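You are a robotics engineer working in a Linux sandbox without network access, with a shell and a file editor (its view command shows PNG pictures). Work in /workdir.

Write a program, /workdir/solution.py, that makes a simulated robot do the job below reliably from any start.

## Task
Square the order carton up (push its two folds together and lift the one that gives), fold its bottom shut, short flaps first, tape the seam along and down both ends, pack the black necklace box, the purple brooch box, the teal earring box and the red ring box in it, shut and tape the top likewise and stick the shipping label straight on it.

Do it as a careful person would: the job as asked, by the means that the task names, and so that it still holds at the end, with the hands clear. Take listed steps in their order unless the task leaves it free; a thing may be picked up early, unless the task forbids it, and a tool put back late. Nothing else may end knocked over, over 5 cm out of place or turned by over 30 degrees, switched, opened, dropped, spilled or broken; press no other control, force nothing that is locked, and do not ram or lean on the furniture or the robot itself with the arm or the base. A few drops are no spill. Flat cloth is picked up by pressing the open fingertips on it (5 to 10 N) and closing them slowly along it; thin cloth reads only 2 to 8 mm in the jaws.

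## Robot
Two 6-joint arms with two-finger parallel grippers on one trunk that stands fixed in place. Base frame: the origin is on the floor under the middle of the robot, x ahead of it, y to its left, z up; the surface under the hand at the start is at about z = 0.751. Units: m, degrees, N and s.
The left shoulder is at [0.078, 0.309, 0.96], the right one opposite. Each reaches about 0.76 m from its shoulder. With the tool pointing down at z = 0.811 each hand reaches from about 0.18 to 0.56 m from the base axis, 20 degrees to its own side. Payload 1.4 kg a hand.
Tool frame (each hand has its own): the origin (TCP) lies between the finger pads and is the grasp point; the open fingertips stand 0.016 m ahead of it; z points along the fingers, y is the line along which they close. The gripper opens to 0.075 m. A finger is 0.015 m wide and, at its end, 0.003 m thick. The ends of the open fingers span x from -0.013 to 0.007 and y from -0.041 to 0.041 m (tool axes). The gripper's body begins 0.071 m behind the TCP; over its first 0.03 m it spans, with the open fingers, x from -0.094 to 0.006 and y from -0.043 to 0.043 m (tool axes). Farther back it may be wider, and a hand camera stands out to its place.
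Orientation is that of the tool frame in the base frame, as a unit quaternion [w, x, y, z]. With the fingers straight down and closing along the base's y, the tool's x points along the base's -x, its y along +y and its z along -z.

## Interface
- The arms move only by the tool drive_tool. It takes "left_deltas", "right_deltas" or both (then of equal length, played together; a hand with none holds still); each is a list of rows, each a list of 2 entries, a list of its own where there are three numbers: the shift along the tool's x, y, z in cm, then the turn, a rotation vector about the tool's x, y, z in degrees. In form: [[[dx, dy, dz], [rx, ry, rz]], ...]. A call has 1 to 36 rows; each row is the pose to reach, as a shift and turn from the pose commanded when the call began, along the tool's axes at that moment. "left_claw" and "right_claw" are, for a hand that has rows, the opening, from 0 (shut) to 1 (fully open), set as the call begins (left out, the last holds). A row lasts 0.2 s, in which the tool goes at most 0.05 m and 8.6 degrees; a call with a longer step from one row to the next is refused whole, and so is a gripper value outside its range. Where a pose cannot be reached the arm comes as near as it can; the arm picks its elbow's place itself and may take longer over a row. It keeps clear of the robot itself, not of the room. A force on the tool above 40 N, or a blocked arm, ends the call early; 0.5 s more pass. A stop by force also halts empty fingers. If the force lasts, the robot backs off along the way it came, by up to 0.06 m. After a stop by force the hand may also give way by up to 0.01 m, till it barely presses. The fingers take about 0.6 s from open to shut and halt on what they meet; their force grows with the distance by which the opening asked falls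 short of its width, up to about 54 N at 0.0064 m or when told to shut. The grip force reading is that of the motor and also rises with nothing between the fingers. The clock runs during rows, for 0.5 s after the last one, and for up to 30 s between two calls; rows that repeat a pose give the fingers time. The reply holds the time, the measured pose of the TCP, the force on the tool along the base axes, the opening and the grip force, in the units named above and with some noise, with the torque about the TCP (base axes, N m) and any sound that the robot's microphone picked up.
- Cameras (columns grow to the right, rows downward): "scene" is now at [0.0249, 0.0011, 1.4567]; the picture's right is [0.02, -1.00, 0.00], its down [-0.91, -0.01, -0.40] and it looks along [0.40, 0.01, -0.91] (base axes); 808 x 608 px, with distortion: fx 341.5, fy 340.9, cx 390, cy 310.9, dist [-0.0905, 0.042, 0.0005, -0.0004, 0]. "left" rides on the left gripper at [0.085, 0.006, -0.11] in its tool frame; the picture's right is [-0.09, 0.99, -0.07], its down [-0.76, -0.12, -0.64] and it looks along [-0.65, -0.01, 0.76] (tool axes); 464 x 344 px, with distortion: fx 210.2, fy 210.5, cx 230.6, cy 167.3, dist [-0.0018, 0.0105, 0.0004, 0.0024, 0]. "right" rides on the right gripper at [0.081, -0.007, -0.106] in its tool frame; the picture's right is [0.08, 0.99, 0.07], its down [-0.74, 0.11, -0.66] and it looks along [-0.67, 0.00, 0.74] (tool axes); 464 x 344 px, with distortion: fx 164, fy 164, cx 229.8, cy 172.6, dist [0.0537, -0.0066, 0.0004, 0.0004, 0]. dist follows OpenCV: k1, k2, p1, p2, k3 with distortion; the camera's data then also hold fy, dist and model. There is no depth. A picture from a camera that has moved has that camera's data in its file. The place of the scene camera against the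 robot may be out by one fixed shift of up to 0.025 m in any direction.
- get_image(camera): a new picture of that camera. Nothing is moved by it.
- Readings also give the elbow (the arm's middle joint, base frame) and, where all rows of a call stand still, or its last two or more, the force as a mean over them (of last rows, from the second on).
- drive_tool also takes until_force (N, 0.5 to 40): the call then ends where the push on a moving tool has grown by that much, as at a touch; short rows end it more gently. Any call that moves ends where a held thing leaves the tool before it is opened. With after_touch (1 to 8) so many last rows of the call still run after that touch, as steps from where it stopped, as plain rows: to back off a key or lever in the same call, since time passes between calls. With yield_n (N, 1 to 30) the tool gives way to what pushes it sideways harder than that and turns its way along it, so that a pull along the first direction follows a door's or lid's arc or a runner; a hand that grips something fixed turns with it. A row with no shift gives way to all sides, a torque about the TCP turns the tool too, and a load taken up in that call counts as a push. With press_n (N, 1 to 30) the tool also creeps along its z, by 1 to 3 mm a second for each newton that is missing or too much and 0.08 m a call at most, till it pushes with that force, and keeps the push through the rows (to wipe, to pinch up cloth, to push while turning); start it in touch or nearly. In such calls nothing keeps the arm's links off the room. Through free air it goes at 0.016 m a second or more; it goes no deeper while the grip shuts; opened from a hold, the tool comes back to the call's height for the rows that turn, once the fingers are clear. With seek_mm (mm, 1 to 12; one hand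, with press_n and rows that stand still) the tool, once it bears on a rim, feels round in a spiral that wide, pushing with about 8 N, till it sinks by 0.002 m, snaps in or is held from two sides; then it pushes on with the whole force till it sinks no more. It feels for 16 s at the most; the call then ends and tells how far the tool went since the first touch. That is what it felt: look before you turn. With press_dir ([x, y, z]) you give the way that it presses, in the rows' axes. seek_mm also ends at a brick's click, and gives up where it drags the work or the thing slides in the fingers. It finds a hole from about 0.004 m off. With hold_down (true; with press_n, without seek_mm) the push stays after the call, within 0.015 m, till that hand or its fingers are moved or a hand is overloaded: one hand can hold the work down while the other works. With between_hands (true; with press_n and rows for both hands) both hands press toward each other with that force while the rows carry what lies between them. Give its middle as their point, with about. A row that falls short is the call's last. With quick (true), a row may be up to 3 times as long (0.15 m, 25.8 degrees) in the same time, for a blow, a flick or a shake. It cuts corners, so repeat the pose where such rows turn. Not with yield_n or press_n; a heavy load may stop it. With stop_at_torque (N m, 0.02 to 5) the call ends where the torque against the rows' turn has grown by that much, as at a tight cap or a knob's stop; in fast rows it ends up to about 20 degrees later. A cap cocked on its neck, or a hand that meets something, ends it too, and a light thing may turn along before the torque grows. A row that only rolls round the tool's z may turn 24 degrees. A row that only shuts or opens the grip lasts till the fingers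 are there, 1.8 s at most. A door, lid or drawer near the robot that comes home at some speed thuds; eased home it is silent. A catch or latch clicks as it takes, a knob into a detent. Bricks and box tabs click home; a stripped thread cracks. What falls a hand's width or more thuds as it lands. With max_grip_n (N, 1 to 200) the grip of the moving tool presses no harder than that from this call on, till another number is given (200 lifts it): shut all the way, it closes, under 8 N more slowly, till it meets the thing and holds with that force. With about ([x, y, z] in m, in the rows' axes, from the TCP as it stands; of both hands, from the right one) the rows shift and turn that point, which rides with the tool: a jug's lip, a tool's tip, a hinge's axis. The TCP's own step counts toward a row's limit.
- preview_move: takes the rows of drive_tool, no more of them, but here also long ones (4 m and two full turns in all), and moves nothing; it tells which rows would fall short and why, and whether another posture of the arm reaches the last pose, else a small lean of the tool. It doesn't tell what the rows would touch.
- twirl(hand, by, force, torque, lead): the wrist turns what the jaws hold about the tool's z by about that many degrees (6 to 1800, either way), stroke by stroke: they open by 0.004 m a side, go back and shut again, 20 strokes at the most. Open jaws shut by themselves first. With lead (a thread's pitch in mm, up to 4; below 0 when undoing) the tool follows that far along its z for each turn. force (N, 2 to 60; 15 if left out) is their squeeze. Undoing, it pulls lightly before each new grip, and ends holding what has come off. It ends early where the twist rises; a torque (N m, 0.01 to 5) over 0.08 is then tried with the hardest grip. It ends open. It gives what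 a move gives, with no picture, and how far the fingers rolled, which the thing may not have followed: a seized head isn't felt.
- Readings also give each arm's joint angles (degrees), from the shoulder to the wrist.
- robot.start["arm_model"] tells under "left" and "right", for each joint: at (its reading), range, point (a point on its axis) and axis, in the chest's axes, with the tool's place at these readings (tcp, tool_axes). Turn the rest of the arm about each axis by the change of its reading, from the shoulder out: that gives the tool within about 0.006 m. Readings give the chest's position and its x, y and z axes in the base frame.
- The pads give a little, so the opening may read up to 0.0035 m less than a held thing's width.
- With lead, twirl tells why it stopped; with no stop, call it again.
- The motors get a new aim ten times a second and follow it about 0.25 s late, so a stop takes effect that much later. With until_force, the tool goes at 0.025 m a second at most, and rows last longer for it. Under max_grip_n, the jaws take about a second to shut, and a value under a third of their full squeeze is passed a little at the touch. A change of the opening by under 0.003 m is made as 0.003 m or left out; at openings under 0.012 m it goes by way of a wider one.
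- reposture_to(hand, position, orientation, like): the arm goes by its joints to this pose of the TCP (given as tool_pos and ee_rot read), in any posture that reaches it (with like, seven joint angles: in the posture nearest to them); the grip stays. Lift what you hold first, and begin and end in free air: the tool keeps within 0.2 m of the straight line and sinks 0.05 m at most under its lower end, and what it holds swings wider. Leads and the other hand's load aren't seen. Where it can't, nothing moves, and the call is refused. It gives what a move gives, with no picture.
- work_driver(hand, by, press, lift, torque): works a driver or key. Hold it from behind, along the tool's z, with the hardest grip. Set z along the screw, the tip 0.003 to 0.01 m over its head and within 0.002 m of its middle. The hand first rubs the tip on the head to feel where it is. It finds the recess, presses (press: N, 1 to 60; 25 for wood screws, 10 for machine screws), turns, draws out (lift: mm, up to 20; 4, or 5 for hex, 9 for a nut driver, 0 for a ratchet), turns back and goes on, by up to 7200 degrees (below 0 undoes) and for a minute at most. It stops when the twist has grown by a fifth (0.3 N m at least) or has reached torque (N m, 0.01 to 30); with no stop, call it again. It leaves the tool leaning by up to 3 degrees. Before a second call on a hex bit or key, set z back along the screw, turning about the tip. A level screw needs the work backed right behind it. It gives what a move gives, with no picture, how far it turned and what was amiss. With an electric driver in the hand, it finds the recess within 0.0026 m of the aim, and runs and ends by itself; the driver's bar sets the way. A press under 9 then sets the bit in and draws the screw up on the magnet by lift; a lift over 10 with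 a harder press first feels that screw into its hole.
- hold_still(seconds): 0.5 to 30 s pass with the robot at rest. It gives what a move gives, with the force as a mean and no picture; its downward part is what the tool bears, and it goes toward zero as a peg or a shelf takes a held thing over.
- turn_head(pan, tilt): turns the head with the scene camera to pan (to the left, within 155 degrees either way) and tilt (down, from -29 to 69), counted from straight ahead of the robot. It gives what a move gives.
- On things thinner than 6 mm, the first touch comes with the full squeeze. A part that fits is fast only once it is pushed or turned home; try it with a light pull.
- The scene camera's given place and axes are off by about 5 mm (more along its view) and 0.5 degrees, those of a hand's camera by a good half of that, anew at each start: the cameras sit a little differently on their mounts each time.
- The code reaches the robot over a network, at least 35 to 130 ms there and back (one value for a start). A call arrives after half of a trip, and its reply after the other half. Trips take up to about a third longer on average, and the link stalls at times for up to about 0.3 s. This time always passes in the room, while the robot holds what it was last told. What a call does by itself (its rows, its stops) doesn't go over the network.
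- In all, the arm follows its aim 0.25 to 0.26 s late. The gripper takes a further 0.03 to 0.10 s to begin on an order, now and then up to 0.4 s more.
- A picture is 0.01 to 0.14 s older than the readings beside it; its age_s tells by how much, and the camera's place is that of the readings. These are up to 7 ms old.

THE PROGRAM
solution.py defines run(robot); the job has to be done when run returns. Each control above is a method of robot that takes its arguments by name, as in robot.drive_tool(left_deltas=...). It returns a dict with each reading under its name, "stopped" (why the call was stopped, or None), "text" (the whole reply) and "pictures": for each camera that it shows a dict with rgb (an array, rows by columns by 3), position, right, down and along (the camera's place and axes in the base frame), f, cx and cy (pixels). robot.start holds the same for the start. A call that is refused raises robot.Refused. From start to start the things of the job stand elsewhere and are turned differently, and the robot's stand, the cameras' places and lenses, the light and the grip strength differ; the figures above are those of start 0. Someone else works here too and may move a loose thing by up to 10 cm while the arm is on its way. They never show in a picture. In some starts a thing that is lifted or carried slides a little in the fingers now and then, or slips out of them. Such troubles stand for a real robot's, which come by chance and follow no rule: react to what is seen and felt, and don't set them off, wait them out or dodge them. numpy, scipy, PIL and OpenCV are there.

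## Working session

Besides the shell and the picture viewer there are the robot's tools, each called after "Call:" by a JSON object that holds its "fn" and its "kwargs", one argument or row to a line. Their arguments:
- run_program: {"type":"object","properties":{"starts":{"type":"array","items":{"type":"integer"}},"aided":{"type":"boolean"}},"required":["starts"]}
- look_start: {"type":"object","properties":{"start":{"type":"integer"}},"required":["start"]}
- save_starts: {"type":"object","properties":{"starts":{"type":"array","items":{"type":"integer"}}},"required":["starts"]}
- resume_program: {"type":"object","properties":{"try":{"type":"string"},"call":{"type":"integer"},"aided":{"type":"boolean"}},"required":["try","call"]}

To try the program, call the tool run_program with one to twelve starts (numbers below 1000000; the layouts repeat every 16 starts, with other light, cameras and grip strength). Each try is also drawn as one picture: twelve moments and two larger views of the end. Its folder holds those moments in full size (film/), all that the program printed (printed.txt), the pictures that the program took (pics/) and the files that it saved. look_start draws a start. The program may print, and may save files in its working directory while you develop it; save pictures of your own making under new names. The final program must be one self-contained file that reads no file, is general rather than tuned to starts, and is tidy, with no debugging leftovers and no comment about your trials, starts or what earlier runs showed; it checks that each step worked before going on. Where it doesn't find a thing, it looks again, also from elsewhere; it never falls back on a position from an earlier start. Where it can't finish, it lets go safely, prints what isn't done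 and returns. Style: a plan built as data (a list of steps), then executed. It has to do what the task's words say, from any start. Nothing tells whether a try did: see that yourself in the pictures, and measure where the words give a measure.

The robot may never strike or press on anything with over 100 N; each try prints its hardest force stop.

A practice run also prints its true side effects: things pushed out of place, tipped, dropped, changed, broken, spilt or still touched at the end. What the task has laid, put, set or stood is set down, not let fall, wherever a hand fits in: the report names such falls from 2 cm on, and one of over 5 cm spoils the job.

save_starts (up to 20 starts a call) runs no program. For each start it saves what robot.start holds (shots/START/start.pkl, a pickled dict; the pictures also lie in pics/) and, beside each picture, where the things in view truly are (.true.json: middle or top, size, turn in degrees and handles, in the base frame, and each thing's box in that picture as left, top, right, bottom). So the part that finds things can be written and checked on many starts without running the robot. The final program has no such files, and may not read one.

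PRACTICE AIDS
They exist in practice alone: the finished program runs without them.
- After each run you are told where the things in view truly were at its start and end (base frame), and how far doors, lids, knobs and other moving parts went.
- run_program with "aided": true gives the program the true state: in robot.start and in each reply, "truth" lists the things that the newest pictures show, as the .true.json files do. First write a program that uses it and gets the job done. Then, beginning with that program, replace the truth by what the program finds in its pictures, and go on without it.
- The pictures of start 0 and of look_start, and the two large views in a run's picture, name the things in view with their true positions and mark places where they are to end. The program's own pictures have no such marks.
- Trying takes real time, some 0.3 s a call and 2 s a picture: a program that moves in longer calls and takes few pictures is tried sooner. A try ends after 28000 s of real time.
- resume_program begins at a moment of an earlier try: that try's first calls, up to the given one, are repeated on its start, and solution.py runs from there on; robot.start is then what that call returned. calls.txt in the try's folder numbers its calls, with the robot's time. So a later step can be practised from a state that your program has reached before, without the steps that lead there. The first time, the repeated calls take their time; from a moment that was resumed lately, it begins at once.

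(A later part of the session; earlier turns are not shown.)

```bash
cd /workdir && cat dev/cam.py dev/calib.py dev/prim.py
```

```text
class View:
    """One picture with its lens and its place."""

    def __init__(self, pic):
        self.rgb = np.ascontiguousarray(pic["rgb"], np.uint8)
        self.p = np.array(pic["position"], float)
        u, _, vt = np.linalg.svd(np.column_stack([pic["right"], pic["down"], pic["along"]]))
        self.R = u @ vt
        self.given = self.p, self.R
        self.f = np.array([pic["f"], pic.get("fy", pic["f"])], float)
        self.c = np.array([pic["cx"], pic["cy"]], float)
        self.dist = np.array(pic.get("dist", np.zeros(5)), float)

    def project(self, points):
        """Pixels of points; those behind or far beside the camera land far outside the picture."""
        local = (np.asarray(points, float) - self.p) @ self.R
        depth = np.maximum(local[..., 2], 1e-3)
        x, y = local[..., 0] / depth, local[..., 1] / depth
        k1, k2, p1, p2, k3 = self.dist
        r2 = np.minimum(x * x + y * y, 3.5)
        s = 1 + r2 * (k1 + r2 * (k2 + r2 * k3))
        a, b = np.clip(x, -2, 2), np.clip(y, -2, 2)
        return np.stack([x * s + 2 * p1 * a * b + p2 * (r2 + 2 * a * a),
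                         y * s + p1 * (r2 + 2 * b * b) + 2 * p2 * a * b], -1) * self.f + self.c

    def rays(self, pixels):
        pixels = np.asarray(pixels, float)
        K = np.array([[self.f[0], 0, self.c[0]], [0, self.f[1], self.c[1]], [0, 0, 1]])
        n = cv2.undistortPointsIter(pixels.reshape(-1, 1, 2), K, self.dist, None, None, (cv2.TERM_CRITERIA_COUNT, 25, 0))
        return (np.c_[n.reshape(-1, 2), np.ones(len(n))] @ self.R.T).reshape(pixels.shape[:-1] + (3,))

    def on_level(self, pixels, z):
        d = self.rays(pixels)
        return self.p + d * ((z - self.p[2]) / d[..., 2:])

    def inside(self, pixels, border=2):
        h, w = self.rgb.shape[:2]
        return ((pixels[..., 0] >= border) & (pixels[..., 0] < w - 1 - border)
                & (pixels[..., 1] >= border) & (pixels[..., 1] < h - 1 - border))


def sample(image, pixels):
    """Image values between the pixels."""
    grid = np.asarray(pixels, np.float32)
    flat = grid.reshape(-1, grid.shape[-2], 2)
    return cv2.remap(image, flat, None, cv2.INTER_LINEAR, borderMode=cv2.BORDER_REPLICATE).reshape(grid.shape[:-1] + image.shape[2:])


def colour_planes(view):
    """The picture as lightness and two colour differences, which shadows change little."""
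    if not hasattr(view, "planes"):
        r, g, b = np.log(cv2.GaussianBlur(view.rgb.astype(np.float32), (0, 0), 0.6) + 12).transpose(2, 0, 1)
        view.planes = np.dstack([0.3 * r + 0.5 * g + 0.2 * b, r - g, (r + g) / 2 - b])
    return view.planes


def strung(segments, counts=None, spacing=0.005):
    """Points along segments (n x 2 x 3), their directions, and how many each segment got."""
    segments = np.asarray(segments, float)
    runs = segments[:, 1] - segments[:, 0]
    lengths = np.linalg.norm(runs, axis=1)
    if counts is None:
        counts = np.maximum(1, np.round(lengths / spacing)).astype(int)
    owner = np.repeat(np.arange(len(counts)), counts)
    share = (np.arange(len(owner)) - np.repeat(np.cumsum(counts) - counts, counts) + 0.5) / counts[owner]
    return segments[owner, 0] + share[:, None] * runs[owner], (runs / lengths[:, None])[owner], counts


def edge_profile(view, points, directions, reach, mix):
    """How sharply the picture changes across the expected edges, within reach pixels of them."""
    pixels = view.project(points)
    along = view.project(points + 1e-4 * directions) - pixels
    along /= np.linalg.norm(along, axis=1, keepdims=True) + 1e-12
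    normal = along[:, ::-1] * [1, -1]
    offsets = np.arange(-reach - 1, reach + 1.1, 0.5)
    strip = pixels[:, None] + offsets[:, None] * normal[:, None]
    values = sum(sample(colour_planes(view), strip + s * along[:, None]) for s in (-1.2, 0, 1.2)) / 3
    return pixels, normal, offsets[2:-2], np.linalg.norm((values[:, 4:] - values[:, :-4]) * mix, axis=2)


def fit_edges(views, model, x, spread, reaches=(6, 4, 3, 2, 2), seen=None, mix=(1, 2, 2), faint=0.05, spacing=0.005):
    """Move a wire model onto the pictures' edges.

    model(x, view) gives the segments, seen(x, view, points) which points of them show.
    Returns the parameters and the share of visible points that lie on an edge.
    """
    x, spread = np.array(x, float), np.array(spread, float)
    first, share = x.copy(), 0.0
    for reach in reaches:
        slopes, misses, weights = [], [], []
        for view in views:
            points, directions, counts = strung(model(x, view), spacing=spacing)
            pixels, normal, offsets, strength = edge_profile(view, points, directions, reach, mix)
            rows = np.arange(len(points))
            inner = strength[:, 1:-1]
            peaks = np.where((inner >= strength[:, :-2]) & (inner >= strength[:, 2:]), inner, 0)
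            k = (np.sqrt(peaks) * np.exp(-0.5 * (offsets[1:-1] / reach) ** 2)).argmax(1)
            low, top, high = strength[rows, k], strength[rows, k + 1], strength[rows, k + 2]
            shown = view.inside(pixels) & (seen(x, view, points) if seen else True)
            moved = [view.project(strung(model(x + 0.01 * e, view), counts)[0]) - pixels for e in np.diag(spread)]
            slopes.append(100 * np.sum(np.array(moved) * normal, 2).T[shown])
            misses.append((offsets[k + 1] + np.clip(0.25 * (high - low) / (2 * top - low - high + 1e-9), -0.25, 0.25))[shown])
            weights.append(np.clip(peaks[rows, k] / faint - 1, 0, 1)[shown])
        slope, miss, weight = np.vstack(slopes), np.concatenate(misses), np.concatenate(weights)
        step = np.zeros(len(x))
        for scale in (reach, reach / 2, reach / 3, reach / 4):
            w = weight / (1 + ((miss - slope @ step) / scale) ** 2) ** 2 / 2
            step = np.linalg.solve((slope.T * w) @ slope + np.eye(len(x)), (slope.T * w) @ miss - (x - first) / spread)
        x += step * spread
        share = float(np.sum(weight * (np.abs(miss - slope @ step) < 1)) / max(len(miss), 12))
    return x, share


# ---------------------------------------------------------------- self-calibration

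MIRROR = np.array([-1, 1, 1, 1, -1, -1])
SURVEY = np.array([[15, 25, 66, 80, 6, 6], [-17, 25, 55, 82, 14, -60], [8, 8, 98, 52, -12, -80],
                   [27, -15, 138, 20, -22, -23], [37, -4, 116, 35, -29, 15], [11, 38, 58, 82, -2, 87],
                   [-14, 12, 100, 42, 35, 80], [-32, 0, 142, 4, 59, 50], [-32, 0, 108, 45, 32, -20]], float)
ASIDE = np.array([-70.0, 8, 90, 75, 0, 0])


def both(q):
    return {"left": q * MIRROR, "right": q}


def features(view):
    """Directions (camera axes) and descriptors of the picture's spots, the gripper left out."""
    spots, words = cv2.SIFT_create(1500, contrastThreshold=0.015).detectAndCompute(cv2.cvtColor(view.rgb, cv2.COLOR_RGB2GRAY), None)
    rays = view.rays(np.array([s.pt for s in spots]) - 0.25)
    rays /= np.linalg.norm(rays, axis=1, keepdims=True)
    return rays @ view.R, np.sqrt(words / words.sum(1, keepdims=True))


def skew(a, b, base):
    """Angle by which two rays from the ends of a base line miss each other."""
    spread = np.sum(np.cross(a, base) ** 2 + np.cross(b, base) ** 2, -1)
    return np.sum(np.cross(a, b) * base, -1) / np.sqrt(spread + 1e-12)


def match_views(views):
    found = [features(v) for v in views]
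    pairs = []
    for i, j in zip(*np.triu_indices(len(views), 1)):
        alike = found[i][1] @ found[j][1].T
        own, other = np.arange(len(alike)), alike.argmax(1)
        best, mutual = alike[own, other].copy(), alike.argmax(0)[other] == own
        alike[own, other] = 0
        keep = mutual & (1 - best < 0.65 * (1 - alike.max(1)))
        a, b = found[i][0][keep], found[j][0][other[keep]]
        ra, rb, base = a @ views[i].R.T, b @ views[j].R.T, unit(views[j].p - views[i].p)
        keep = (np.abs(skew(ra, rb, base)) < 0.1) & (ra @ base > rb @ base - 0.1)
        if views[i].camera == views[j].camera:
            keep &= np.linalg.norm(a - b, axis=1) > 0.02
        if keep.sum() > 3:
            pairs.append(np.c_[np.tile([i, j], (keep.sum(), 1)), a[keep], b[keep]])
    pairs = np.vstack(pairs)
    return pairs[:, 0].astype(int), pairs[:, 1].astype(int), pairs[:, 2:5], pairs[:, 5:]


def calibrate(rig, views):
    """Find the joints' zero errors and the cameras' seats that make all pictures agree.

    Returns the points of the room that the pictures have in common.
    """
    i, j, a, b = match_views(views)
    seat = [0.002] * 3 + [0.25] * 3
    zero = [0.4, 0.4, 0.4, 2.5, 2.5, 3.0]
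    spread = np.array(zero + seat + zero + seat + [0.01] * 3 + [0.6] * 3 + [0.003] * 6)
    slack = np.tile([0.0004] * 3 + [0.07] * 3, len(views))
    shared, size = len(spread), len(spread) + len(slack)

    def places(x):
        errors = (x[:shared] * spread).reshape(6, 6)
        for k, h in enumerate(HANDS):
            rig.arm[h].set_errors(errors[2 * k], errors[5, 3 * k:3 * k + 3])
            rig.mount[h] = errors[2 * k + 1]
        rig.mount["scene"] = errors[4]
        for v in views:
            rig.correct(v)
        return np.array([np.r_[v.p, rotvec(v.R @ v.given[1].T)] for v in views]) + (x[shared:] * slack).reshape(-1, 6)

    given = np.array([v.given[1] for v in views])

    def lines(first, second):
        return (np.einsum("nij,nj->ni", (from_rotvec(first[:, 3:]) @ given)[i], a),
                np.einsum("nij,nj->ni", (from_rotvec(second[:, 3:]) @ given)[j], b), second[j, :3] - first[i, :3])

    x, nudges = np.zeros(size), 1e-5 * np.eye(6)
    cells = np.repeat(np.arange(len(i)), 12), (np.c_[i, j].repeat(6, 1) * 6 + np.arange(12) % 6).ravel()
    for k, scale in enumerate([0.05, 0.03, 0.03, 0.02, 0.012, 0.008, 0.005, 0.005, 0.003, 0.003] + [0.002] * 20):
        if k in (0, 10):
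            moved = np.stack([(places(x + 0.01 * e) - places(x - 0.01 * e)).ravel() / 0.02 for e in np.eye(size)[:shared]], 1)
            chain = np.c_[moved, np.diag(slack)]
        at = places(x)
        miss = skew(*lines(at, at))
        slope = np.stack([skew(*lines(at + e, at)) for e in nudges] + [skew(*lines(at, at + e)) for e in nudges], 1)
        weight = 1 / (1 + (miss / scale) ** 2) / scale
        slope = csr_matrix((((slope - miss[:, None]) * 1e5 * weight[:, None]).ravel(), cells), shape=(len(i), len(slack)))
        x -= np.linalg.solve(chain.T @ (slope.T @ slope).toarray() @ chain + np.eye(size), chain.T @ (slope.T @ (weight * miss)) + x)
    at = places(x)
    rig.debug = x[shared:].reshape(-1, 6), slope, at
    ra, rb, base = lines(at, at)
    across = np.cross(ra, rb)
    good = (np.abs(skew(ra, rb, base)) < 0.003) & (np.linalg.norm(across, axis=1) > 0.3)
    reach = np.sum(np.cross(base, rb) * across, 1) / (np.sum(across ** 2, 1) + 1e-12)
    return (at[i, :3] + ra * reach[:, None])[good & (reach > 0.1)]


def table_height(points):
    """The level at which most points near the robot lie."""
    z = points[(points[:, 0] > 0.2) & (points[:, 0] < 0.75) & (np.abs(points[:, 1]) < 0.6), 2]
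    levels = np.arange(0.725, 0.775, 0.0002)
    return levels[np.exp(-0.5 * ((z[:, None] - levels) / 0.0012) ** 2).sum(0).argmax()]


def survey(rig):
    views = []
    rig.take(rig.robot.turn_head(pan=-12, tilt=58))
    for q in SURVEY:
        rig.swing(both(q))
        rig.take(rig.robot.hold_still(seconds=0.5))
        views += [rig.look(h) for h in HANDS]
    rig.swing(both(ASIDE))
    views.append(rig.look("scene"))
    return views, calibrate(rig, views)

def turn_carton(g, room, c, place, yaw):
    K = np.array([[bearing(c.R[:, 0]), *c.p[:2]], [yaw, *place]])
    def state(s):
        k = K[0] + s * (K[1] - K[0]); return Carton([*k[1:], c.p[2]], turn(Z, k[0]), c.skew, c.flaps)
    def at(x, s, up=0):
        m = state(s); u = m.R[:, 0]
        return {h: (m.hinge(i) + (FLAP - 0.012 + up) * Z + u * x[2 + k], turn(cross(u, Z), x[k]) @ frame(-Z, x=-u)) for k, (h, i) in enumerate((('left', 2),))}
    blocks = room.blocks(['carton'])
    x, k = tune(lambda x: sum(room.squeeze(at(x, s, 0.04), 0.04, blocks) for s in (0, 1)), [35, 5, -0.02, 0.02], [15, 15, 0.015, 0.015], 4, 15); log('turn', x, k)
    for h in HANDS[:1]: room.go(h, at(x, 0, 0.045)[h], 0.5)
    sweep(g, [at(x, 0)]); g.grip({h: 0 for h in HANDS[:1]})
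    sweep(g, [at(x, s, 0.025) for s in np.linspace(0, 1, 7)] + [at(x, 1)]); g.grip({h: 0.3 for h in HANDS[:1]}); sweep(g, [at(x, 1, 0.04)])
def long_flaps(g, room, c):
    u = c.R[:, 0]
    def at(x, a, r=0.06, out=0):
        P = {}
        for k, (h, i) in enumerate((('left', 2), ('right', 0))):
            run, face = c.flap(i, 0, a); n = c.side(i)[2]
            R = turn(cross(Z, n), x[2 + k]) @ turn(Z, x[4 + k]) @ turn(cross(u, Z), x[k]) @ frame(-Z, x=-u)
            P[h] = c.hinge(i) + r * run + (0.004 + out) * face - R @ TIP, R
        return P
    blocks = room.blocks(['carton'])
    x, k = tune(lambda x: sum(room.squeeze(p, 0.0, blocks) for p in (at(x, 0, 0.09, 0.015), at(x, 90))), [40, 20, 20, 28, -20, 0], [15, 15, 8, 8, 15, 15], 5, 20); log('long', x, k)
    for h in HANDS: room.go(h, at(x, 0, 0.095, 0.015)[h], 0)
    sweep(g, [at(x, 0, 0.06, 0.015), at(x, 0)])
    for As in (np.linspace(6, 30, 5), np.linspace(40, 60, 3), np.linspace(70, 90, 3)):
        sweep(g, [at(x, a, 0.06 - a / 90 * 0.008) for a in As], push={h: [-c.flap(i, 0, a)[1] * 5 * min(1, a / 15) for a in As] for h, i in (('left', 2), ('right', 0))})
    g.look('scene')
    sweep(g, [at(x, b) for b in np.linspace(85, 30, 6)], push={h: 0 * Z for h in HANDS})
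    g.line({h: (g.arm[h].aim[0] - 0.04 * g.arm[h].aim[1][:, 2], g.arm[h].aim[1]) for h in HANDS})
def take_gun(g, room, G):
    A = g.arm['right']; local = np.array([-0.078, -0.025, -0.008]), turn(Y, -25) @ frame(-Z, x=X)
    for a in range(0, 35):
        pose = G.at(local[0]), turn(Z, a) @ G.R @ local[1]; above = pose[0] + 0.07 * Z, pose[1]
        if min(A.margin(pose), A.margin(above)) > 3: break
    log('askew', a)
    room.go('right', above, 0.8); g.line({'right': pose}, step=0.015); g.grip({'right': 0}, rows=4)
    A.at = local[1].T @ (G.ROLLER - local[0]); A.weight_at = local[1].T @ ([-0.005, -0.012, 0] - local[0]); A.weight = 4
    g.line({'right': (pose[0] + 0.12 * Z, pose[1])}, step=0.015)

def gunR(t, tilt):
    c = cross(Z, t); a = turn(c, 45 - tilt) @ unit(-t - Z); return np.c_[a, cross(c, a), c]
def news(g):
    for t in g.reply.get('truth') or []:
        if 'tape' in t['name'] and 'gun' not in t['name']: log('  T', t)
def touch(point, toward, R, gap=0.0):
    """The pose in which the fingertips' foremost corner in a direction lies at a point."""
    n = np.tanh(8 * toward @ R)
    return point - R @ [0.0075 * n[0] - 0.0005, (gap / 2 + 0.003) * n[1], TIP[2]], R
```

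```bash
cd /workdir && for n in 11 14 17 19 21 22 23 24 26 30; do echo "### exp$n"; cat dev/exp$n.py; done
```

```text
### exp11

def run(robot):
    g, ex = restore(robot, 7, 40); z0 = ex['z0']
    L, Rr = g.arm['left'], g.arm['right']
    g.look('scene')
    tip = np.array([0.007, 0, 0.015])
    A, u, v = folds(z0)
    RL = turn(v, -19) @ frame(-Z, x=-v); RR = turn(v, -8) @ frame(-Z, x=-u)
    pl = A - RL @ [0, -0.003, 0.015]; pr = A + 0.355 * u - RR @ tip
    g.swing({'left': (pl - 0.012 * u + 0.12 * Z, RL), 'right': (pr + 0.012 * u + 0.12 * Z, RR)}, claws={'left': 0., 'right': 0.6})
    g.line({'left': (pl - 0.01 * u + 0.012 * Z, RL), 'right': (pr + 0.01 * u + 0.012 * Z, RR)}, step=0.015)
    g.line({'left': (pl - 0.007 * u + 0.0 * Z, RL), 'right': (pr + 0.007 * u + 0.001 * Z, RR)}, step=0.005, push={'left': -6 * Z})
    o = pr - 0.008 * u + 0.001 * Z
    g.line({'right': (o, RR)}, step=0.005, rest=1)
    g.line({'left': L.aim, 'right': Rr.aim}, rest=4, push={'left': 5 * u - 6 * Z, 'right': -7 * u})
    g.line({'left': L.aim, 'right': (o + 0.012 * Z, RR)}, step=0.002, push={'left': 14 * u - 6 * Z, 'right': -17 * u})
    g.line({'left': L.aim, 'right': (o + 0.024 * Z - 0.003 * u, RR)}, step=0.003)
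    def arc(a, r=0.145, drop=0.004):
        R = turn(v, -8 - max(0, a - 40) * 0.35) @ frame(-Z, x=-u)
        return o + RR @ tip - R @ tip - 0.145 * u + turn(-v, a) @ u * r - drop * Z, R
    def stop(a):
        R = turn(v, -a) @ frame(-Z, x=-v); return A - 0.007 * u - R @ [0, -0.003, 0.015] + 0.003 * Z, R
    g.line({'left': [stop(20), stop(21)], 'right': [arc(15), arc(20)]}, step=0.006, push={'left': 7 * u - 6 * Z, 'right': -9 * u})
    g.line({'left': [stop(a) for a in (23, 25, 27, 29)], 'right': [arc(a, drop=0.008) for a in range(25, 41, 5)]}, step=0.013, push={'left': 3 * u - 4 * Z, 'right': -4 * u - Z})
    g.line({'left': [stop(a) for a in np.linspace(30, 40, 10)], 'right': [arc(a, drop=0.012) for a in range(45, 91, 5)]}, step=0.013, push={'left': 1 * u - 3 * Z, 'right': -2 * u - 1 * Z})
    g.line({'left': L.aim, 'right': [arc(a, drop=0.012) for a in range(90, 24, -5)]}, step=0.008, push={'left': 0 * Z, 'right': 0 * u})
    g.line({'left': [(L.aim[0] - 0.02 * u + 0.01 * Z, L.aim[1]), (L.aim[0] - 0.05 * u + 0.12 * Z, L.aim[1])], 'right': (Rr.aim[0] + 0.05 * u + 0.1 * Z, Rr.aim[1])})
    g.swing({'right': np.array([-30., 0, 100, 60, 0, 0])})
    g.look('scene'); checkpoint(g, 'opened', z0=z0)
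    A, u, v = folds(z0)
    P = piv('back bottom flap') - 0.055 * v - 0.03 * u
    zt = unit(v + 1.0 * u); R = frame(zt, x=-u)
    log(L.margin((P, R)), L.margin((P - 0.06 * zt, R)))
    g.swing({'left': [(P - 0.07 * zt + 0.1 * Z, R), (P - 0.06 * zt, R)]}, claws={'left': 0.45})
    g.look('left')
    g.line({'left': (P, R)}, step=0.012); g.grip({'left': 0})
    g.look('scene')
    u2 = turn(Z, -20) @ X; M = np.column_stack([u2, -Z, np.cross(u2, -Z)]) @ np.array([u, v, Z])
    P2 = np.array([0.42, -0.1, z0 + 0.2225])
    g.line({'left': [(P + 0.12 * Z, R), (P2 + 0.06 * Z, M @ R)]})
    g.look('scene')
    g.line({'left': (P2, M @ R)}, step=0.01)
    g.look('scene'); checkpoint(g, 'standing', z0=z0)
    bye(g)
### exp14

def stand_up(g, room, c, place, yaw):
    L = g.arm['left']; z0 = room.level
    def local(x):
        s, b, pitch = x[:3]
        p = c.R.T @ (c.hinge(2) - c.p) + [s, 0, FLAP - 0.012]
        R = frame(turn(Y, -b) @ -Z, x=-X)
        return p, R, R @ turn(X, -pitch * np.sign(R[1, 1]) * -1)
    def ends(x):
        p, R, Rp = local(x); end = Carton([x[3], x[4], z0 + DEPTH / 2 + FLAP], turn(Z, x[5]), c.skew)
        grasp = c.p + c.R @ p, c.R @ Rp
        return (grasp[0] - 0.045 * c.R @ R[:, 2], grasp[1]), grasp, (end.p + end.R @ p, end.R @ R), end
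    blocks = room.blocks(['carton']); rest = room.blocks(['carton', 'table'])
    def cost(x):
        a, b, e, end = ends(x)
        return (sum(room.squeeze({'left': p}, 0.035, blocks) for p in (a, b, e, (e[0] + 0.04 * Z, e[1])))
                + 4 * max(0, 1 - distances(filled(end.blocks()[8:], 0.05), rest).min() / 0.04) ** 2)
    x, k = tune(cost, [-0.01, 35, 12, *place, yaw], [0.02, 8, 8, 0.03, 0.03, 15]); log('stand', x, k)
    a, b, e, end = ends(x); log('tool z', b[1][:, 2], L.joints(b), L.joints(e))
    room.go('left', a, 0.45)
    g.line({'left': b}, step=0.012); g.line({'left': (b[0] + 0.012 * Z, b[1])}, step=0.004, claws={'left': 0})
    g.look('scene')
    g.line({'left': [(b[0] + 0.15 * Z, blend(b, e, 0.3)[1]), (e[0] + 0.04 * Z, e[1])]})
    g.line({'left': e}, step=0.01); g.grip({'left': 0.4})
    g.line({'left': (e[0] - 0.05 * e[1][:, 2], e[1])})
    return end

def set_walls(g, room, c, top):
    u = c.R[:, 0]; A, _, C, _ = c.corners(); ang0 = math.degrees(math.atan2(*(C - A)[1::-1]))
    def state(th, ang):
        k = math.degrees(math.atan2(WIDTH * math.sin(math.radians(th)), LENGTH + WIDTH * math.cos(math.radians(th))))
        return Carton(c.p, turn(Z, ang - k), th, c.flaps)
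    GAP = 0.024
    def poses(x, th, back=0):
        m = state(th, ang0); out = {}
        for h, i, (yaw, down, z) in (('left', 0, x[:3]), ('right', 2, x[3:])):
            d = turn(Z, ang0 + 90 * i) @ X; t = turn(Z, yaw) @ d
            R = frame(t * math.cos(math.radians(down)) - Z * math.sin(math.radians(down)), x=-t - Z)
            depth = GAP / 2 / math.tan(math.radians(th / 2))
            out[h] = m.corners()[i] + z * Z + d * (0.002 - back) - R @ TIP, R
        return out, m
    blocks = room.blocks(['carton'])
    def cost(x):
        return sum(room.squeeze(p, GAP, blocks, snug=m.blocks()) for p, m in (poses(x, c.skew, 0.03), poses(x, c.skew), poses(x, 90), poses(x, top)))
    x, k = tune(cost, [0, 20, 0, 0, 25, 0], [15, 15, 0.01] * 2); log('walls', x, k)
def run(robot):
    g, ex = restore(robot, 17, 55); z0 = ex['z0']
    room = true_room(g, z0); c = true_carton(g); room.things['carton'] = c.blocks()
    t = time.time()
    c = stand_up(g, room, c, [0.42, -0.2], -60); room.things['carton'] = c.blocks(); log(time.time() - t)
    g.look('scene'); checkpoint(g, 'standing', z0=z0)
    set_walls(g, room, c, 140); log(time.time() - t)
    bye(g)
### exp17

def bearing(v): return math.degrees(math.atan2(v[1], v[0]))
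def set_walls(g, room, c, top, place, yaw):
    def state(th, ang, p): return Carton([*p[:2], c.p[2]], turn(Z, ang - th), th, c.flaps)
    def pose(m, h, x, back=0):
        i = 3 if h == 'left' else 1; d = m.side(1)[1]
        R = turn(cross(d, Z), x[0]) @ frame(-Z, x=-d)
        return m.hinge(i) + (FLAP - 0.012 + back) * Z + d * x[1], R
    blocks = room.blocks(['carton'])
    ang0 = bearing(c.R[:, 0]) + c.skew
    K = [[c.skew, ang0, *c.p[:2]], [90, yaw + 90, *place], [top, yaw + 100, *place]]
    keys = [state(k[0], k[1], k[2:]) for k in K]
    plan = {}
    for h in HANDS:
        r = [tune(lambda x: room.squeeze({h: pose(m, h, x)}, 0.003, blocks) + room.squeeze({h: pose(m, h, x, 0.04)}, 0.05, blocks), [20, 0], [15, 0.0], 3, 10) for m in keys]
        plan[h] = [x for x, _ in r]; log(h, r)
    def at(s, back=0):
        f = lambda vals: np.array([np.interp(s, [0, 1, 2], v) for v in np.array(vals).T])
        th, ang, px, py = f(K)
        return {h: pose(state(th, ang, [px, py]), h, f(plan[h]), back) for h in HANDS}
    log([round(room.squeeze(at(s), 0.003, blocks), 1) for s in np.linspace(0, 2, 9)])
    for h in HANDS: room.go(h, at(0, 0.045)[h], 0.55)
    def sweep(ss, up):
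        ps = [at(s, up) for s in ss]; g.line({h: [p[h] for p in ps] for h in HANDS}, step=0.02)
    sweep([0], 0); g.grip({h: 0 for h in HANDS}); g.look('scene'); sweep(np.linspace(0., 1, 8), 0.012); sweep(np.linspace(1.1, 2, 8), 0.012); g.look('scene'); sweep(np.linspace(2, 1, 8), 0.012)
    sweep([1], 0); g.grip({h: 0.3 for h in HANDS})
    g.line(at(1, 0.04))
def short_flaps(g, room, c):
    def at(a, r=0.055, out=0):
        P = {}
        for h, i in (('left', 3), ('right', 1)):
            d = c.side(1)[1]; run, face = c.flap(i, 0, a); n = c.side(i)[2]
            R = turn(cross(Z, n), np.interp(a, [90, 140], [14, 3])) @ turn(cross(d, Z), np.interp(a, [0, 140], [20, 12])) @ frame(-Z, x=-d)
            P[h] = c.hinge(i) + r * run + (0.003 + out) * face - 0.012 * d - R @ TIP, R
        return P
    def sweep(angles):
        ps = [at(a) for a in angles]; g.line({h: [p[h] for p in ps] for h in HANDS}, step=0.02)
    g.line({h: [at(0, 0.09, 0.015)[h], at(0, 0.055, 0.015)[h]] for h in HANDS})
    for a in (30, 60, 90): sweep(np.linspace(a - 30, a, 4))
    g.look('scene')
    sweep(np.linspace(90, 10, 6)); sweep(np.linspace(10, 115, 8)); sweep(np.linspace(115, 30, 6)); sweep(np.linspace(30, 145, 10)); g.look('scene'); sweep(np.linspace(145, 50, 8))
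def run(robot):
    g, ex = restore(robot, 20, 63); z0 = ex['z0']; g.look('scene')
    room = true_room(g, z0); c = true_carton(g); room.things['carton'] = c.blocks()
    set_walls(g, room, c, 145, [0.39, -0.18], -90)
    g.look('scene'); checkpoint(g, 'square', z0=z0)
    c = true_carton(g)
    if abs(c.skew - 90) < 15: short_flaps(g, room, c)
    bye(g)
### exp19

def turn_carton(g, room, c, place, yaw):
    K = np.array([[bearing(c.R[:, 0]), *c.p[:2]], [yaw, *place]])
    def state(s):
        k = K[0] + s * (K[1] - K[0]); return Carton([*k[1:], c.p[2]], turn(Z, k[0]), c.skew, c.flaps)
    def at(x, s, up=0):
        m = state(s); u = m.R[:, 0]
        return {h: (m.hinge(i) + (FLAP - 0.012 + up) * Z + u * x[2 + k], turn(cross(u, Z), x[k]) @ frame(-Z, x=-u)) for k, (h, i) in enumerate((('left', 2),))}
    blocks = room.blocks(['carton'])
    x, k = tune(lambda x: sum(room.squeeze(at(x, s, 0.04), 0.04, blocks) for s in (0, 1)), [35, 5, -0.02, 0.02], [15, 15, 0.015, 0.015], 4, 15); log('turn', x, k)
    for h in HANDS[:1]: room.go(h, at(x, 0, 0.045)[h], 0.5)
    sweep(g, [at(x, 0)]); g.grip({h: 0 for h in HANDS[:1]})
    sweep(g, [at(x, s, 0.025) for s in np.linspace(0, 1, 7)] + [at(x, 1)]); g.grip({h: 0.3 for h in HANDS[:1]}); sweep(g, [at(x, 1, 0.04)])
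def long_flaps(g, room, c):
    u = c.R[:, 0]
    def at(x, a, r=0.05, out=0):
        P = {}
        for k, (h, i) in enumerate((('left', 2), ('right', 0))):
            run, face = c.flap(i, 0, a); n = c.side(i)[2]
            R = turn(cross(Z, n), x[2 + k]) @ turn(Z, x[4 + k]) @ turn(cross(u, Z), x[k]) @ frame(-Z, x=-u)
            P[h] = c.hinge(i) + r * run + (0.004 + out) * face - R @ TIP, R
        return P
    blocks = room.blocks(['carton'])
    x, k = tune(lambda x: sum(room.squeeze(p, 0.0, blocks) for p in (at(x, 0, 0.09, 0.015), at(x, 90))), [40, 20, 20, 28, -20, 0], [15, 15, 8, 8, 15, 15], 5, 20); log('long', x, k)
    for h in HANDS: room.go(h, at(x, 0, 0.095, 0.015)[h], 0)
    sweep(g, [at(x, 0, 0.05, 0.015), at(x, 0)], claws={h: 0 for h in HANDS})
    for a in (45, 90): sweep(g, [at(x, b) for b in np.linspace(a - 40, a, 5)], push={h: -c.flap(i, 0, a)[1] * (3 + a / 20) for h, i in (('left', 2), ('right', 0))})
    g.look('scene')
    sweep(g, [at(x, b) for b in np.linspace(85, 30, 6)], push={h: 0 * Z for h in HANDS})
    g.line({h: (g.arm[h].aim[0] - 0.04 * g.arm[h].aim[1][:, 2], g.arm[h].aim[1]) for h in HANDS})
def take_gun(g, room, G):
    A = g.arm['right']; local = np.array([-0.078, -0.025, -0.008]), turn(Y, -25) @ frame(-Z, x=X)
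    for a in range(0, 35):
        pose = G.at(local[0]), turn(Z, a) @ G.R @ local[1]; above = pose[0] + 0.07 * Z, pose[1]
        if min(A.margin(pose), A.margin(above)) > 3: break
    log('askew', a)
    room.go('right', above, 0.8); g.line({'right': pose}, step=0.015); g.grip({'right': 0}, rows=4)
    A.at = local[1].T @ (G.ROLLER - local[0]); A.weight_at = local[1].T @ ([-0.005, -0.012, 0] - local[0]); A.weight = 4
    g.line({'right': (pose[0] + 0.12 * Z, pose[1])}, step=0.015)
def short_more(g, c):
    def at(a, r=0.048, out=0):
        P = {}
        for h, i in (('left', 3), ('right', 1)):
            d = c.side(1)[1]; run, face = c.flap(i, 0, a); n = c.side(i)[2]
            R = turn(cross(Z, n), np.interp(a, [90, 140, 170], [14, 3, -8])) @ turn(cross(d, Z), np.interp(a, [0, 140], [20, 12])) @ frame(-Z, x=-d)
            P[h] = c.hinge(i) + r * run + (0.004 + out) * face - 0.012 * d - R @ TIP, R
        return P
    sweep(g, [at(130)], claws={h: 0 for h in HANDS})
    for a, f in ((150, 4), (162, 5), (170, 6), (170, 9)): sweep(g, [at(a)], step=0.005, rest=1, push={h: -c.flap(i, 0, a)[1] * f for h, i in (('left', 3), ('right', 1))})
    sweep(g, [at(150)], push={h: 0 * Z for h in HANDS}); sweep(g, [at(a) for a in (130, 110, 90, 70)])
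def run(robot):
    g, ex = restore(robot, 23, 86); z0 = ex['z0']
    short_more(g, true_carton(g))
    g.line({h: (g.arm[h].aim[0] + 0.07 * Z + [-0.03, 0.04 * g.arm[h].kin.side, 0], g.arm[h].aim[1]) for h in HANDS}); g.look('scene')
    room = true_room(g, z0); c = true_carton(g); room.things['carton'] = c.blocks()
    if c.flaps[0, 1] < 80 and not hasattr(type(robot), 'DRY'): return bye(g)
    room.go('right', np.array([-35., 0, 100, 60, 0, 0])); turn_carton(g, room, c, [0.46, -0.18], -35); g.look('scene'); c = true_carton(g); room.things['carton'] = c.blocks()
    long_flaps(g, room, c); g.look('scene'); c = true_carton(g); room.things['carton'] = c.blocks()
    take_gun(g, room, true_gun()); g.look('scene')
    checkpoint(g, 'gun', z0=z0)
    bye(g)
### exp21
def long_flaps(g, room, c):
    u = c.R[:, 0]; GAP = 0.032
    def left(x, a, r, out=0):
        run, face = c.flap(2, 0, a); R = turn(Z, x[1]) @ turn(cross(u, Z), x[0]) @ frame(-Z, x=-u)
        return c.hinge(2) + r * run + (0.0015 + out) * face + x[5] * u - R @ [0.007, GAP / 2, 0.015], R
    def right(x, a, r, out=0):
        run, face = c.flap(0, 0, a); n = c.side(0)[2]
        R = turn(cross(Z, n), x[2]) @ turn(Z, x[3]) @ turn(cross(u, Z), x[4]) @ frame(-Z, x=-u)
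        return c.hinge(0) + (r + 0.002) * run + (0.004 + out) * face + (x[5] + 0.03) * u - R @ TIP, R
    blocks = room.blocks(['carton'])
    x, k = tune(lambda x: sum(room.squeeze(p, {'left': GAP, 'right': 0}, blocks) for p in ({'left': left(x, 0, 0.095), 'right': right(x, 0, 0.09, 0.015)}, {'left': left(x, 90, 0.059), 'right': right(x, 90, 0.048)})),
                [50, -10, 40, 0, 0, -0.05], [10, 10, 8, 15, 10, 0.008], 5, 20); log('long', x, k)
    room.go('left', left(x, 0, 0.095, 0.014), GAP / FULL_GAP); room.go('right', right(x, 0, 0.09, 0.015), 0)
    g.line({'left': [left(x, 0, 0.042, 0.012), left(x, 0, 0.042)], 'right': [right(x, 0, 0.06, 0.015), right(x, 0, 0.06)]})
    flat = np.array([1, 1, 0])
    for As in (np.linspace(6, 42, 6), np.linspace(50, 90, 5)):
        F = [-c.flap(0, 0, a)[1] * 5 * min(1, a / 15) for a in As]
        g.line({'left': left(x, 8, 0.042), 'right': [right(x, a, 0.06 - a / 90 * 0.012) for a in As]}, push={'right': F, 'left': [-f * flat for f in F]})
    pin = right(x, 90, 0.048)
    g.line({'left': [left(x, 0, 0.045, 0.004), left(x, 0, 0.06)], 'right': pin}, step=0.006, push={'right': -9 * Z})
    more = np.zeros(3); L = g.arm['left']
    for a in (15, 28, 40, 55, 72, 90):
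        F = -c.flap(2, 0, a)[1] * 5 + more
        g.line({'right': pin, 'left': left(x, a, 0.06 - 0.003 * a / 90)}, step=0.007, push={'left': F, 'right': -0.6 * F * flat - 9 * Z})
        more = np.clip(more + L.felt - F, -3, 3)
    g.look('scene')
    g.line({'left': L.aim, 'right': pin}, rest=3, push={'left': -13 * Z, 'right': 0 * Z})
    g.line({'right': [(pin[0] + 0.015 * Z, pin[1]), right(x, 90, -0.02, 0.05)]})
def run(robot):
    g, ex = restore(robot, 26, 103); z0 = ex['z0']; g.look('scene')
    room = true_room(g, z0); c = true_carton(g); room.things['carton'] = c.blocks()
    long_flaps(g, room, c); g.look('scene'); g.look('left')
    if true_carton(g).flaps[0, 2] < 80 and not hasattr(type(robot), 'DRY'): return bye(g)
    c.flaps[0] = 90; room.things['carton'] = c.blocks()
    take_gun(g, room, true_gun())
    checkpoint(g, 'gun', z0=z0)
    bye(g)
### exp22
def gunR(t, tilt):
    c = cross(Z, t); a = turn(c, 45 - tilt) @ unit(-t - Z); return np.c_[a, cross(c, a), c]
def news(g):
    for t in g.reply.get('truth') or []:
        if 'tape' in t['name'] and 'gun' not in t['name']: log('  T', t)
def run(robot):
    g, ex = restore(robot, 28, 125); z0 = ex['z0']; g.look('scene')
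    room = true_room(g, z0); c = true_carton(g); room.things['carton'] = c.blocks()
    A = g.arm['right']; G = true_gun(); p, R = A.pose
    A.at = R.T @ (G.at(G.ROLLER) - p); RG = G.R.T @ R; log(A.at, rotvec(RG.T @ turn(Y, -25) @ frame(-Z, x=X)))
    room.carry('right', 'gun')
    t = -c.R[:, 0]; top = c.p + (DEPTH / 2 + 0.002) * Z
    def at(s, z, tilt):
        R = gunR(t, tilt) @ RG; return top + s * t + z * Z - R @ A.at, R
    def where():
        p, R = A.pose; d = p + R @ A.at - top; k = cross(Z, t)
        log('   roller s %.0f c %.0f z %.0f' % (1000 * d @ t, 1000 * d @ k, 1000 * d[2]), 'F', np.round([A.felt @ t, A.felt @ k, A.felt[2]], 1)); news(g)
    def mv(ps, F, **k):
        g.line({'right': [at(*p) for p in ps]}, push={'right': F[0] * t + F[1] * Z}, **{'step': 0.006, **k}); where()
    room.go('right', at(-0.155, -0.045, 85)); where(); g.look('scene')
    mv([(-0.12, -0.045, 85)], (0, 0)); mv([(-0.12, -0.045, 85)], (3, 0), rest=2)
    mv([(-0.12, -0.02, 85)], (3, 1)); mv([(-0.12, 0.0, 85)], (3, 1)); mv([(-0.1165, 0.0085, 85)], (3, -1.5), step=0.003); mv([(-0.105, 0.012, 85)], (2, -4), step=0.003); g.look('scene')
    mv([(-0.08, 0.012, 85)], (2, -4)); mv([(-0.03, 0.012, 85)], (2, -4)); g.look('scene'); g.look('left'); g.look('right')
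    checkpoint(g, 'taping', z0=z0, RG=RG, c=c.__dict__)
    bye(g)
### exp23
def run(robot):
    g, ex = restore(robot, 29, 140); z0 = ex['z0']; RG = ex['RG']; c = Carton(**ex['c'])
    room = true_room(g, z0); room.things['carton'] = c.blocks(); del room.things['gun']
    A, L = g.arm['right'], g.arm['left']
    t = -c.R[:, 0]; top = c.p + (DEPTH / 2 + 0.002) * Z; n = c.R[:, 1]
    def at(s, z, tilt):
        R = gunR(t, tilt) @ RG; return top + s * t + z * Z - R @ A.at, R
    def where():
        p, R = A.pose; d = p + R @ A.at - top; k = cross(Z, t); a = (R @ RG.T)[:, 0]
        log('   roller s %.0f c %.0f z %.0f tilt %.0f' % (1000 * d @ t, 1000 * d @ k, 1000 * d[2], math.degrees(math.atan2(-a[2], -a @ t))), 'F', np.round([A.felt @ t, A.felt @ k, A.felt[2]], 1)); news(g)
    def mv(ps, F, **k):
        g.line({'right': [at(*p) for p in ps]}, push={'right': F[0] * t + F[1] * Z}, **{'step': 0.006, **k}); where()
    lane = np.array([block(top + 0.15 * Z, c.R, [0.6, 0.06, 0.3])])
    def side(x):
        R = turn(Z, x[0]) @ turn(cross(-n, Z), x[1]) @ frame(-Z, x=n)
        return top + 0.058 * n + 0.02 * t - R @ [0.007, 0, 0.015], R
    x, k = tune(lambda x: room.squeeze({'left': side(x)}, 0.01, room.blocks(['carton'])) + room.squeeze({'left': side(x)}, 0.01, lane, 0.015), [25, 60], [15, 8]); log(x, k)
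    g.line({'left': L.aim, 'right': at(-0.005, 0.012, 85)}, rest=2, push={'left': 0 * Z, 'right': -6 * Z})
    S = side(x); g.line({'left': [(L.aim[0] + 0.015 * Z, L.aim[1]), (S[0] + 0.015 * Z, S[1]), S]}); g.line({'left': S}, rest=2, push={'left': -9 * Z})
    mv([(0.095, 0.012, 50)], (0.3, -4), step=0.012); mv([(0.108, 0.012, 30)], (0, -4), step=0.003); g.look('scene')
    mv([(0.1175, 0.0085, 25)], (-2, -2), step=0.003); mv([(0.121, 0, 22)], (-3, 0), step=0.003); mv([(0.121, -0.03, 22)], (-3, 0)); mv([(0.121, -0.06, 22)], (-3, 0)); g.look('scene')
    checkpoint(g, 'down', **ex)
    for tilt in (35, 45, 52): mv([(0.121, -0.06, tilt)], (-3, 0))
    g.look('scene'); g.look('left')
    bye(g)
### exp24
def run(robot):
    g, ex = restore(robot, 30, 145, base=(29, 140)); z0 = ex['z0']; RG = ex['RG']; c = Carton(**ex['c'])
    room = true_room(g, z0); room.things['carton'] = c.blocks(); del room.things['gun']
    A, L = g.arm['right'], g.arm['left']
    t = -c.R[:, 0]; top = c.p + (DEPTH / 2 + 0.002) * Z; n = c.R[:, 1]
    def at(s, z, tilt):
        R = gunR(t, tilt) @ RG; return top + s * t + z * Z - R @ A.at, R
    def where():
        p, R = A.pose; d = p + R @ A.at - top; k = cross(Z, t); a = (R @ RG.T)[:, 0]
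        log('   roller s %.0f c %.0f z %.0f tilt %.0f' % (1000 * d @ t, 1000 * d @ k, 1000 * d[2], math.degrees(math.atan2(-a[2], -a @ t))), 'F', np.round([A.felt @ t, A.felt @ k, A.felt[2]], 1)); news(g)
    def mv(ps, F, **k):
        g.line({'right': [at(*p) for p in ps]}, push={'right': F[0] * t + F[1] * Z}, **{'step': 0.006, **k}); where()
    mv([(0.126, 0.012, 30)], (0.8, 0), step=0.004)
    mv([(0.130, 0.0, 27), (0.126, -0.012, 24)], (0.3, -0.5), step=0.004)
    mv([(0.121, -0.02, 22)], (-3, -0.8), step=0.003)
    mv([(0.121, -0.06, 22)], (-3, -0.8)); g.look('scene')
    checkpoint(g, 'down', **ex)
    for tilt in (35, 45, 52, 60):
        mv([(0.121, -0.06, tilt)], (-3, 0))
        if 'snap' in g.reply['text']: break
    g.look('scene')
    mv([(0.15, -0.055, tilt)], (0, 0)); g.look('scene'); g.look('left')
    bye(g)
### exp26
def run(robot):
    g, ex = restore(robot, 31, 148, base=(29, 140)); z0 = ex['z0']; RG = ex['RG']; c = Carton(**ex['c'])
    room = true_room(g, z0); room.things['carton'] = c.blocks(); del room.things['gun']
    A, L = g.arm['right'], g.arm['left']
    t = -c.R[:, 0]; top = c.p + (DEPTH / 2 + 0.002) * Z; n = c.R[:, 1]
    def at(s, z, tilt):
        R = gunR(t, tilt) @ RG; return top + s * t + z * Z - R @ A.at, R
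    def where():
        p, R = A.pose; d = p + R @ A.at - top; k = cross(Z, t); a = (R @ RG.T)[:, 0]
        log('   roller s %.0f c %.0f z %.0f tilt %.0f' % (1000 * d @ t, 1000 * d @ k, 1000 * d[2], math.degrees(math.atan2(-a[2], -a @ t))), 'F', np.round([A.felt @ t, A.felt @ k, A.felt[2]], 1)); news(g)
    def mv(ps, F, **k):
        g.line({'right': [at(*p) for p in ps], 'left': L.aim}, push={'right': F[0] * t + F[1] * Z, 'left': -14 * Z - 0.6 * F[0] * t}, **{'step': 0.006, **k}); where()
    for F in (5, 7, 10):
        mv([(0.119, -0.012, 22)], (-F, 0), step=0.006, rest=1)
        mv([(0.119, -0.06, 22)], (-F, -0.5))
        if 'rip' in g.reply['text'].split('heard')[-1][:20]: break
    mv([(0.15, -0.055, 22)], (0, 0)); mv([(0.17, 0.1, 40)], (0, 0), step=0.03)
    g.line({'left': L.aim}, rest=1, push={'left': 0 * Z}); g.line({'left': (L.aim[0] + 0.04 * Z, L.aim[1])})
    p, R = A.pose; room.things['gun'] = Gun(p + R @ A.at - R @ RG.T @ Gun.ROLLER, R @ RG.T).blocks(); room.carry('right', 'gun')
    import glob
    TRUTH['red tape gun'] = pickle.load(open(glob.glob('/workdir/runs/007_*/ck40.pk')[0], 'rb'))['truth']['red tape gun']; G = true_gun()
    R = turn(Z, 6) @ G.R @ RG; pose = G.at([-0.039, 0, 0]) + R @ RG.T @ (Gun.ROLLER + [0.039, 0, 0]) - R @ A.at, R; above = pose[0] + 0.07 * Z, R
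    room.go('right', above); g.line({'right': (pose[0] + 0.004 * Z, R)}, step=0.015); A.weight = 0; g.line({'right': pose}, rest=1)
    g.grip({'right': 0.6}); room.drop('right'); A.at = TIP; g.line({'right': above}); room.things['gun'] = G.blocks()
    g.look('scene')
    room.things['back'] = [block([0.98, 0, z0 + 0.2], np.eye(3), [0.4, 2, 0.4])]
    for z in (1.08, 0.98, 0.9):
        peek(g, room, 'right', np.array([0.68, -0.3, z]), np.array([0.9, -0.311, z - 0.05]))
    bye(g)
### exp30
def flip(g, room, c):
    z0 = room.level; OUT, DEP = 0.07, 0.078
    radius, start = math.hypot(0.108 + OUT, DEP), math.degrees(math.atan2(DEP, 0.108 + OUT))
    def state(x, s, off=0.0):
        """s: 0 clamp, 1 lifted, 2 above the arc, 3 down"""
        yaw, ex, ey = x[12:]; k = np.interp(s, [0.5, 2], [0, 1])
        K = turn(Z, yaw * k) @ c.R; n = K[:, 1]
        th = np.interp(s, [0, 0.4, 0.8, 1, 2, 3], [0, 18, 46, 100, 100, 180]); R = K @ turn(Y, th)
        a = np.r_[c.p[:2], z0] - OUT * c.R[:, 0] + np.interp(s, [0, 1], [0.17 - DEP, 0.215]) * Z
        E = turn(Z, yaw) @ c.R
        b = np.r_[c.p[:2] + [ex, ey], z0] + E @ ([-0.108, 0, 0] + turn(Y, np.interp(s, [2, 3], [-85, 0])) @ [0.108 + OUT, 0, DEP]) + np.interp(s, [2, 2.1], [0.03, 0]) * Z
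        m = a + np.interp(s, [1, 2], [0, 1]) * (b - a); P = {}
        for i, (h, sg) in enumerate((('left', 1), ('right', -1))):
            l, az, r = x[6 * i:6 * i + 3] + k * (x[6 * i + 3:6 * i + 6] - x[6 * i:6 * i + 3])
            P[h] = touch(m + sg * n * (0.0755 + off), -sg * n, K @ turn(Y, -az) @ turn(X, -sg * l) @ frame(-Z, x=-X) @ turn(Z, sg * r))
        return Carton(m + R @ [OUT, 0, DEP - 0.05], R, c.skew, c.flaps), n, P
    blocks = room.blocks(['carton'])
    def cost(x): return sum(room.squeeze(P, 0, blocks, snug=m.blocks()) for m, n, P in (state(x, s, o) for s, o in ((0, 0), (0, 0.02), (1, 0), (2, 0), (3, 0), (3, 0.02))))
    x, k = tune(cost, [42, 55, -18, 42, 40, -18, 42, 15, -18, 42, 35, -18, 30, -0.03, 0.0], [5, 12, 3] * 4 + [10, 0.015, 0.015], 8, 20); log('flip', x, k)
    P = state(x, 0, 0.02)[2]
    for h in HANDS: room.go(h, P[h], 0)
    F = 5.5
    def run(S, F, **k):
        T = [state(x, s) for s in S]
        sweep(g, [t[2] for t in T], push={'right': [F * (t[1] + 0.08 * Z) for t in T], 'left': [F * (0.08 * Z - t[1]) for t in T]}, **k)
        try:
            m = true_carton(g); log('   s %.1f' % S[-1], [_i(1000 * (a.pose[0] + a.pose[1] @ TIP - m.p) @ m.R) for a in g.arm.values()], _i(rotvec(T[-1][0].R.T @ m.R)))
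        except Exception: pass
    run([0], 0); run([0], F, rest=2)
    K = [0, 0.4, 0.8, 1, 2, 2.1, 2.3, 2.5, 2.75, 3]
    for a, b in zip(K, K[1:]):
        run(np.linspace(a, b, round((b - a) / 0.05) + 1)[1:], F, spin=8)
        if b in (1, 2, 2.5): g.look('scene')
    run([3], 0, rest=2); sweep(g, [state(x, 3, 0.025)[2]]); g.look('scene')
    c = true_carton(g, 'top'); room.things['carton'] = c.blocks()
    for h in HANDS: room.go(h, both(ASIDE)[h], 1)
    g.look('scene')
def run(robot):
    g, ex = restore(robot, 36, 163, base=(29, 140)); z0 = ex['z0']; g.look('scene')
    room = true_room(g, z0); c = true_carton(g); room.things['carton'] = c.blocks()
    flip(g, room, c)
    checkpoint(g, 'flipped', z0=z0)
    bye(g)
```

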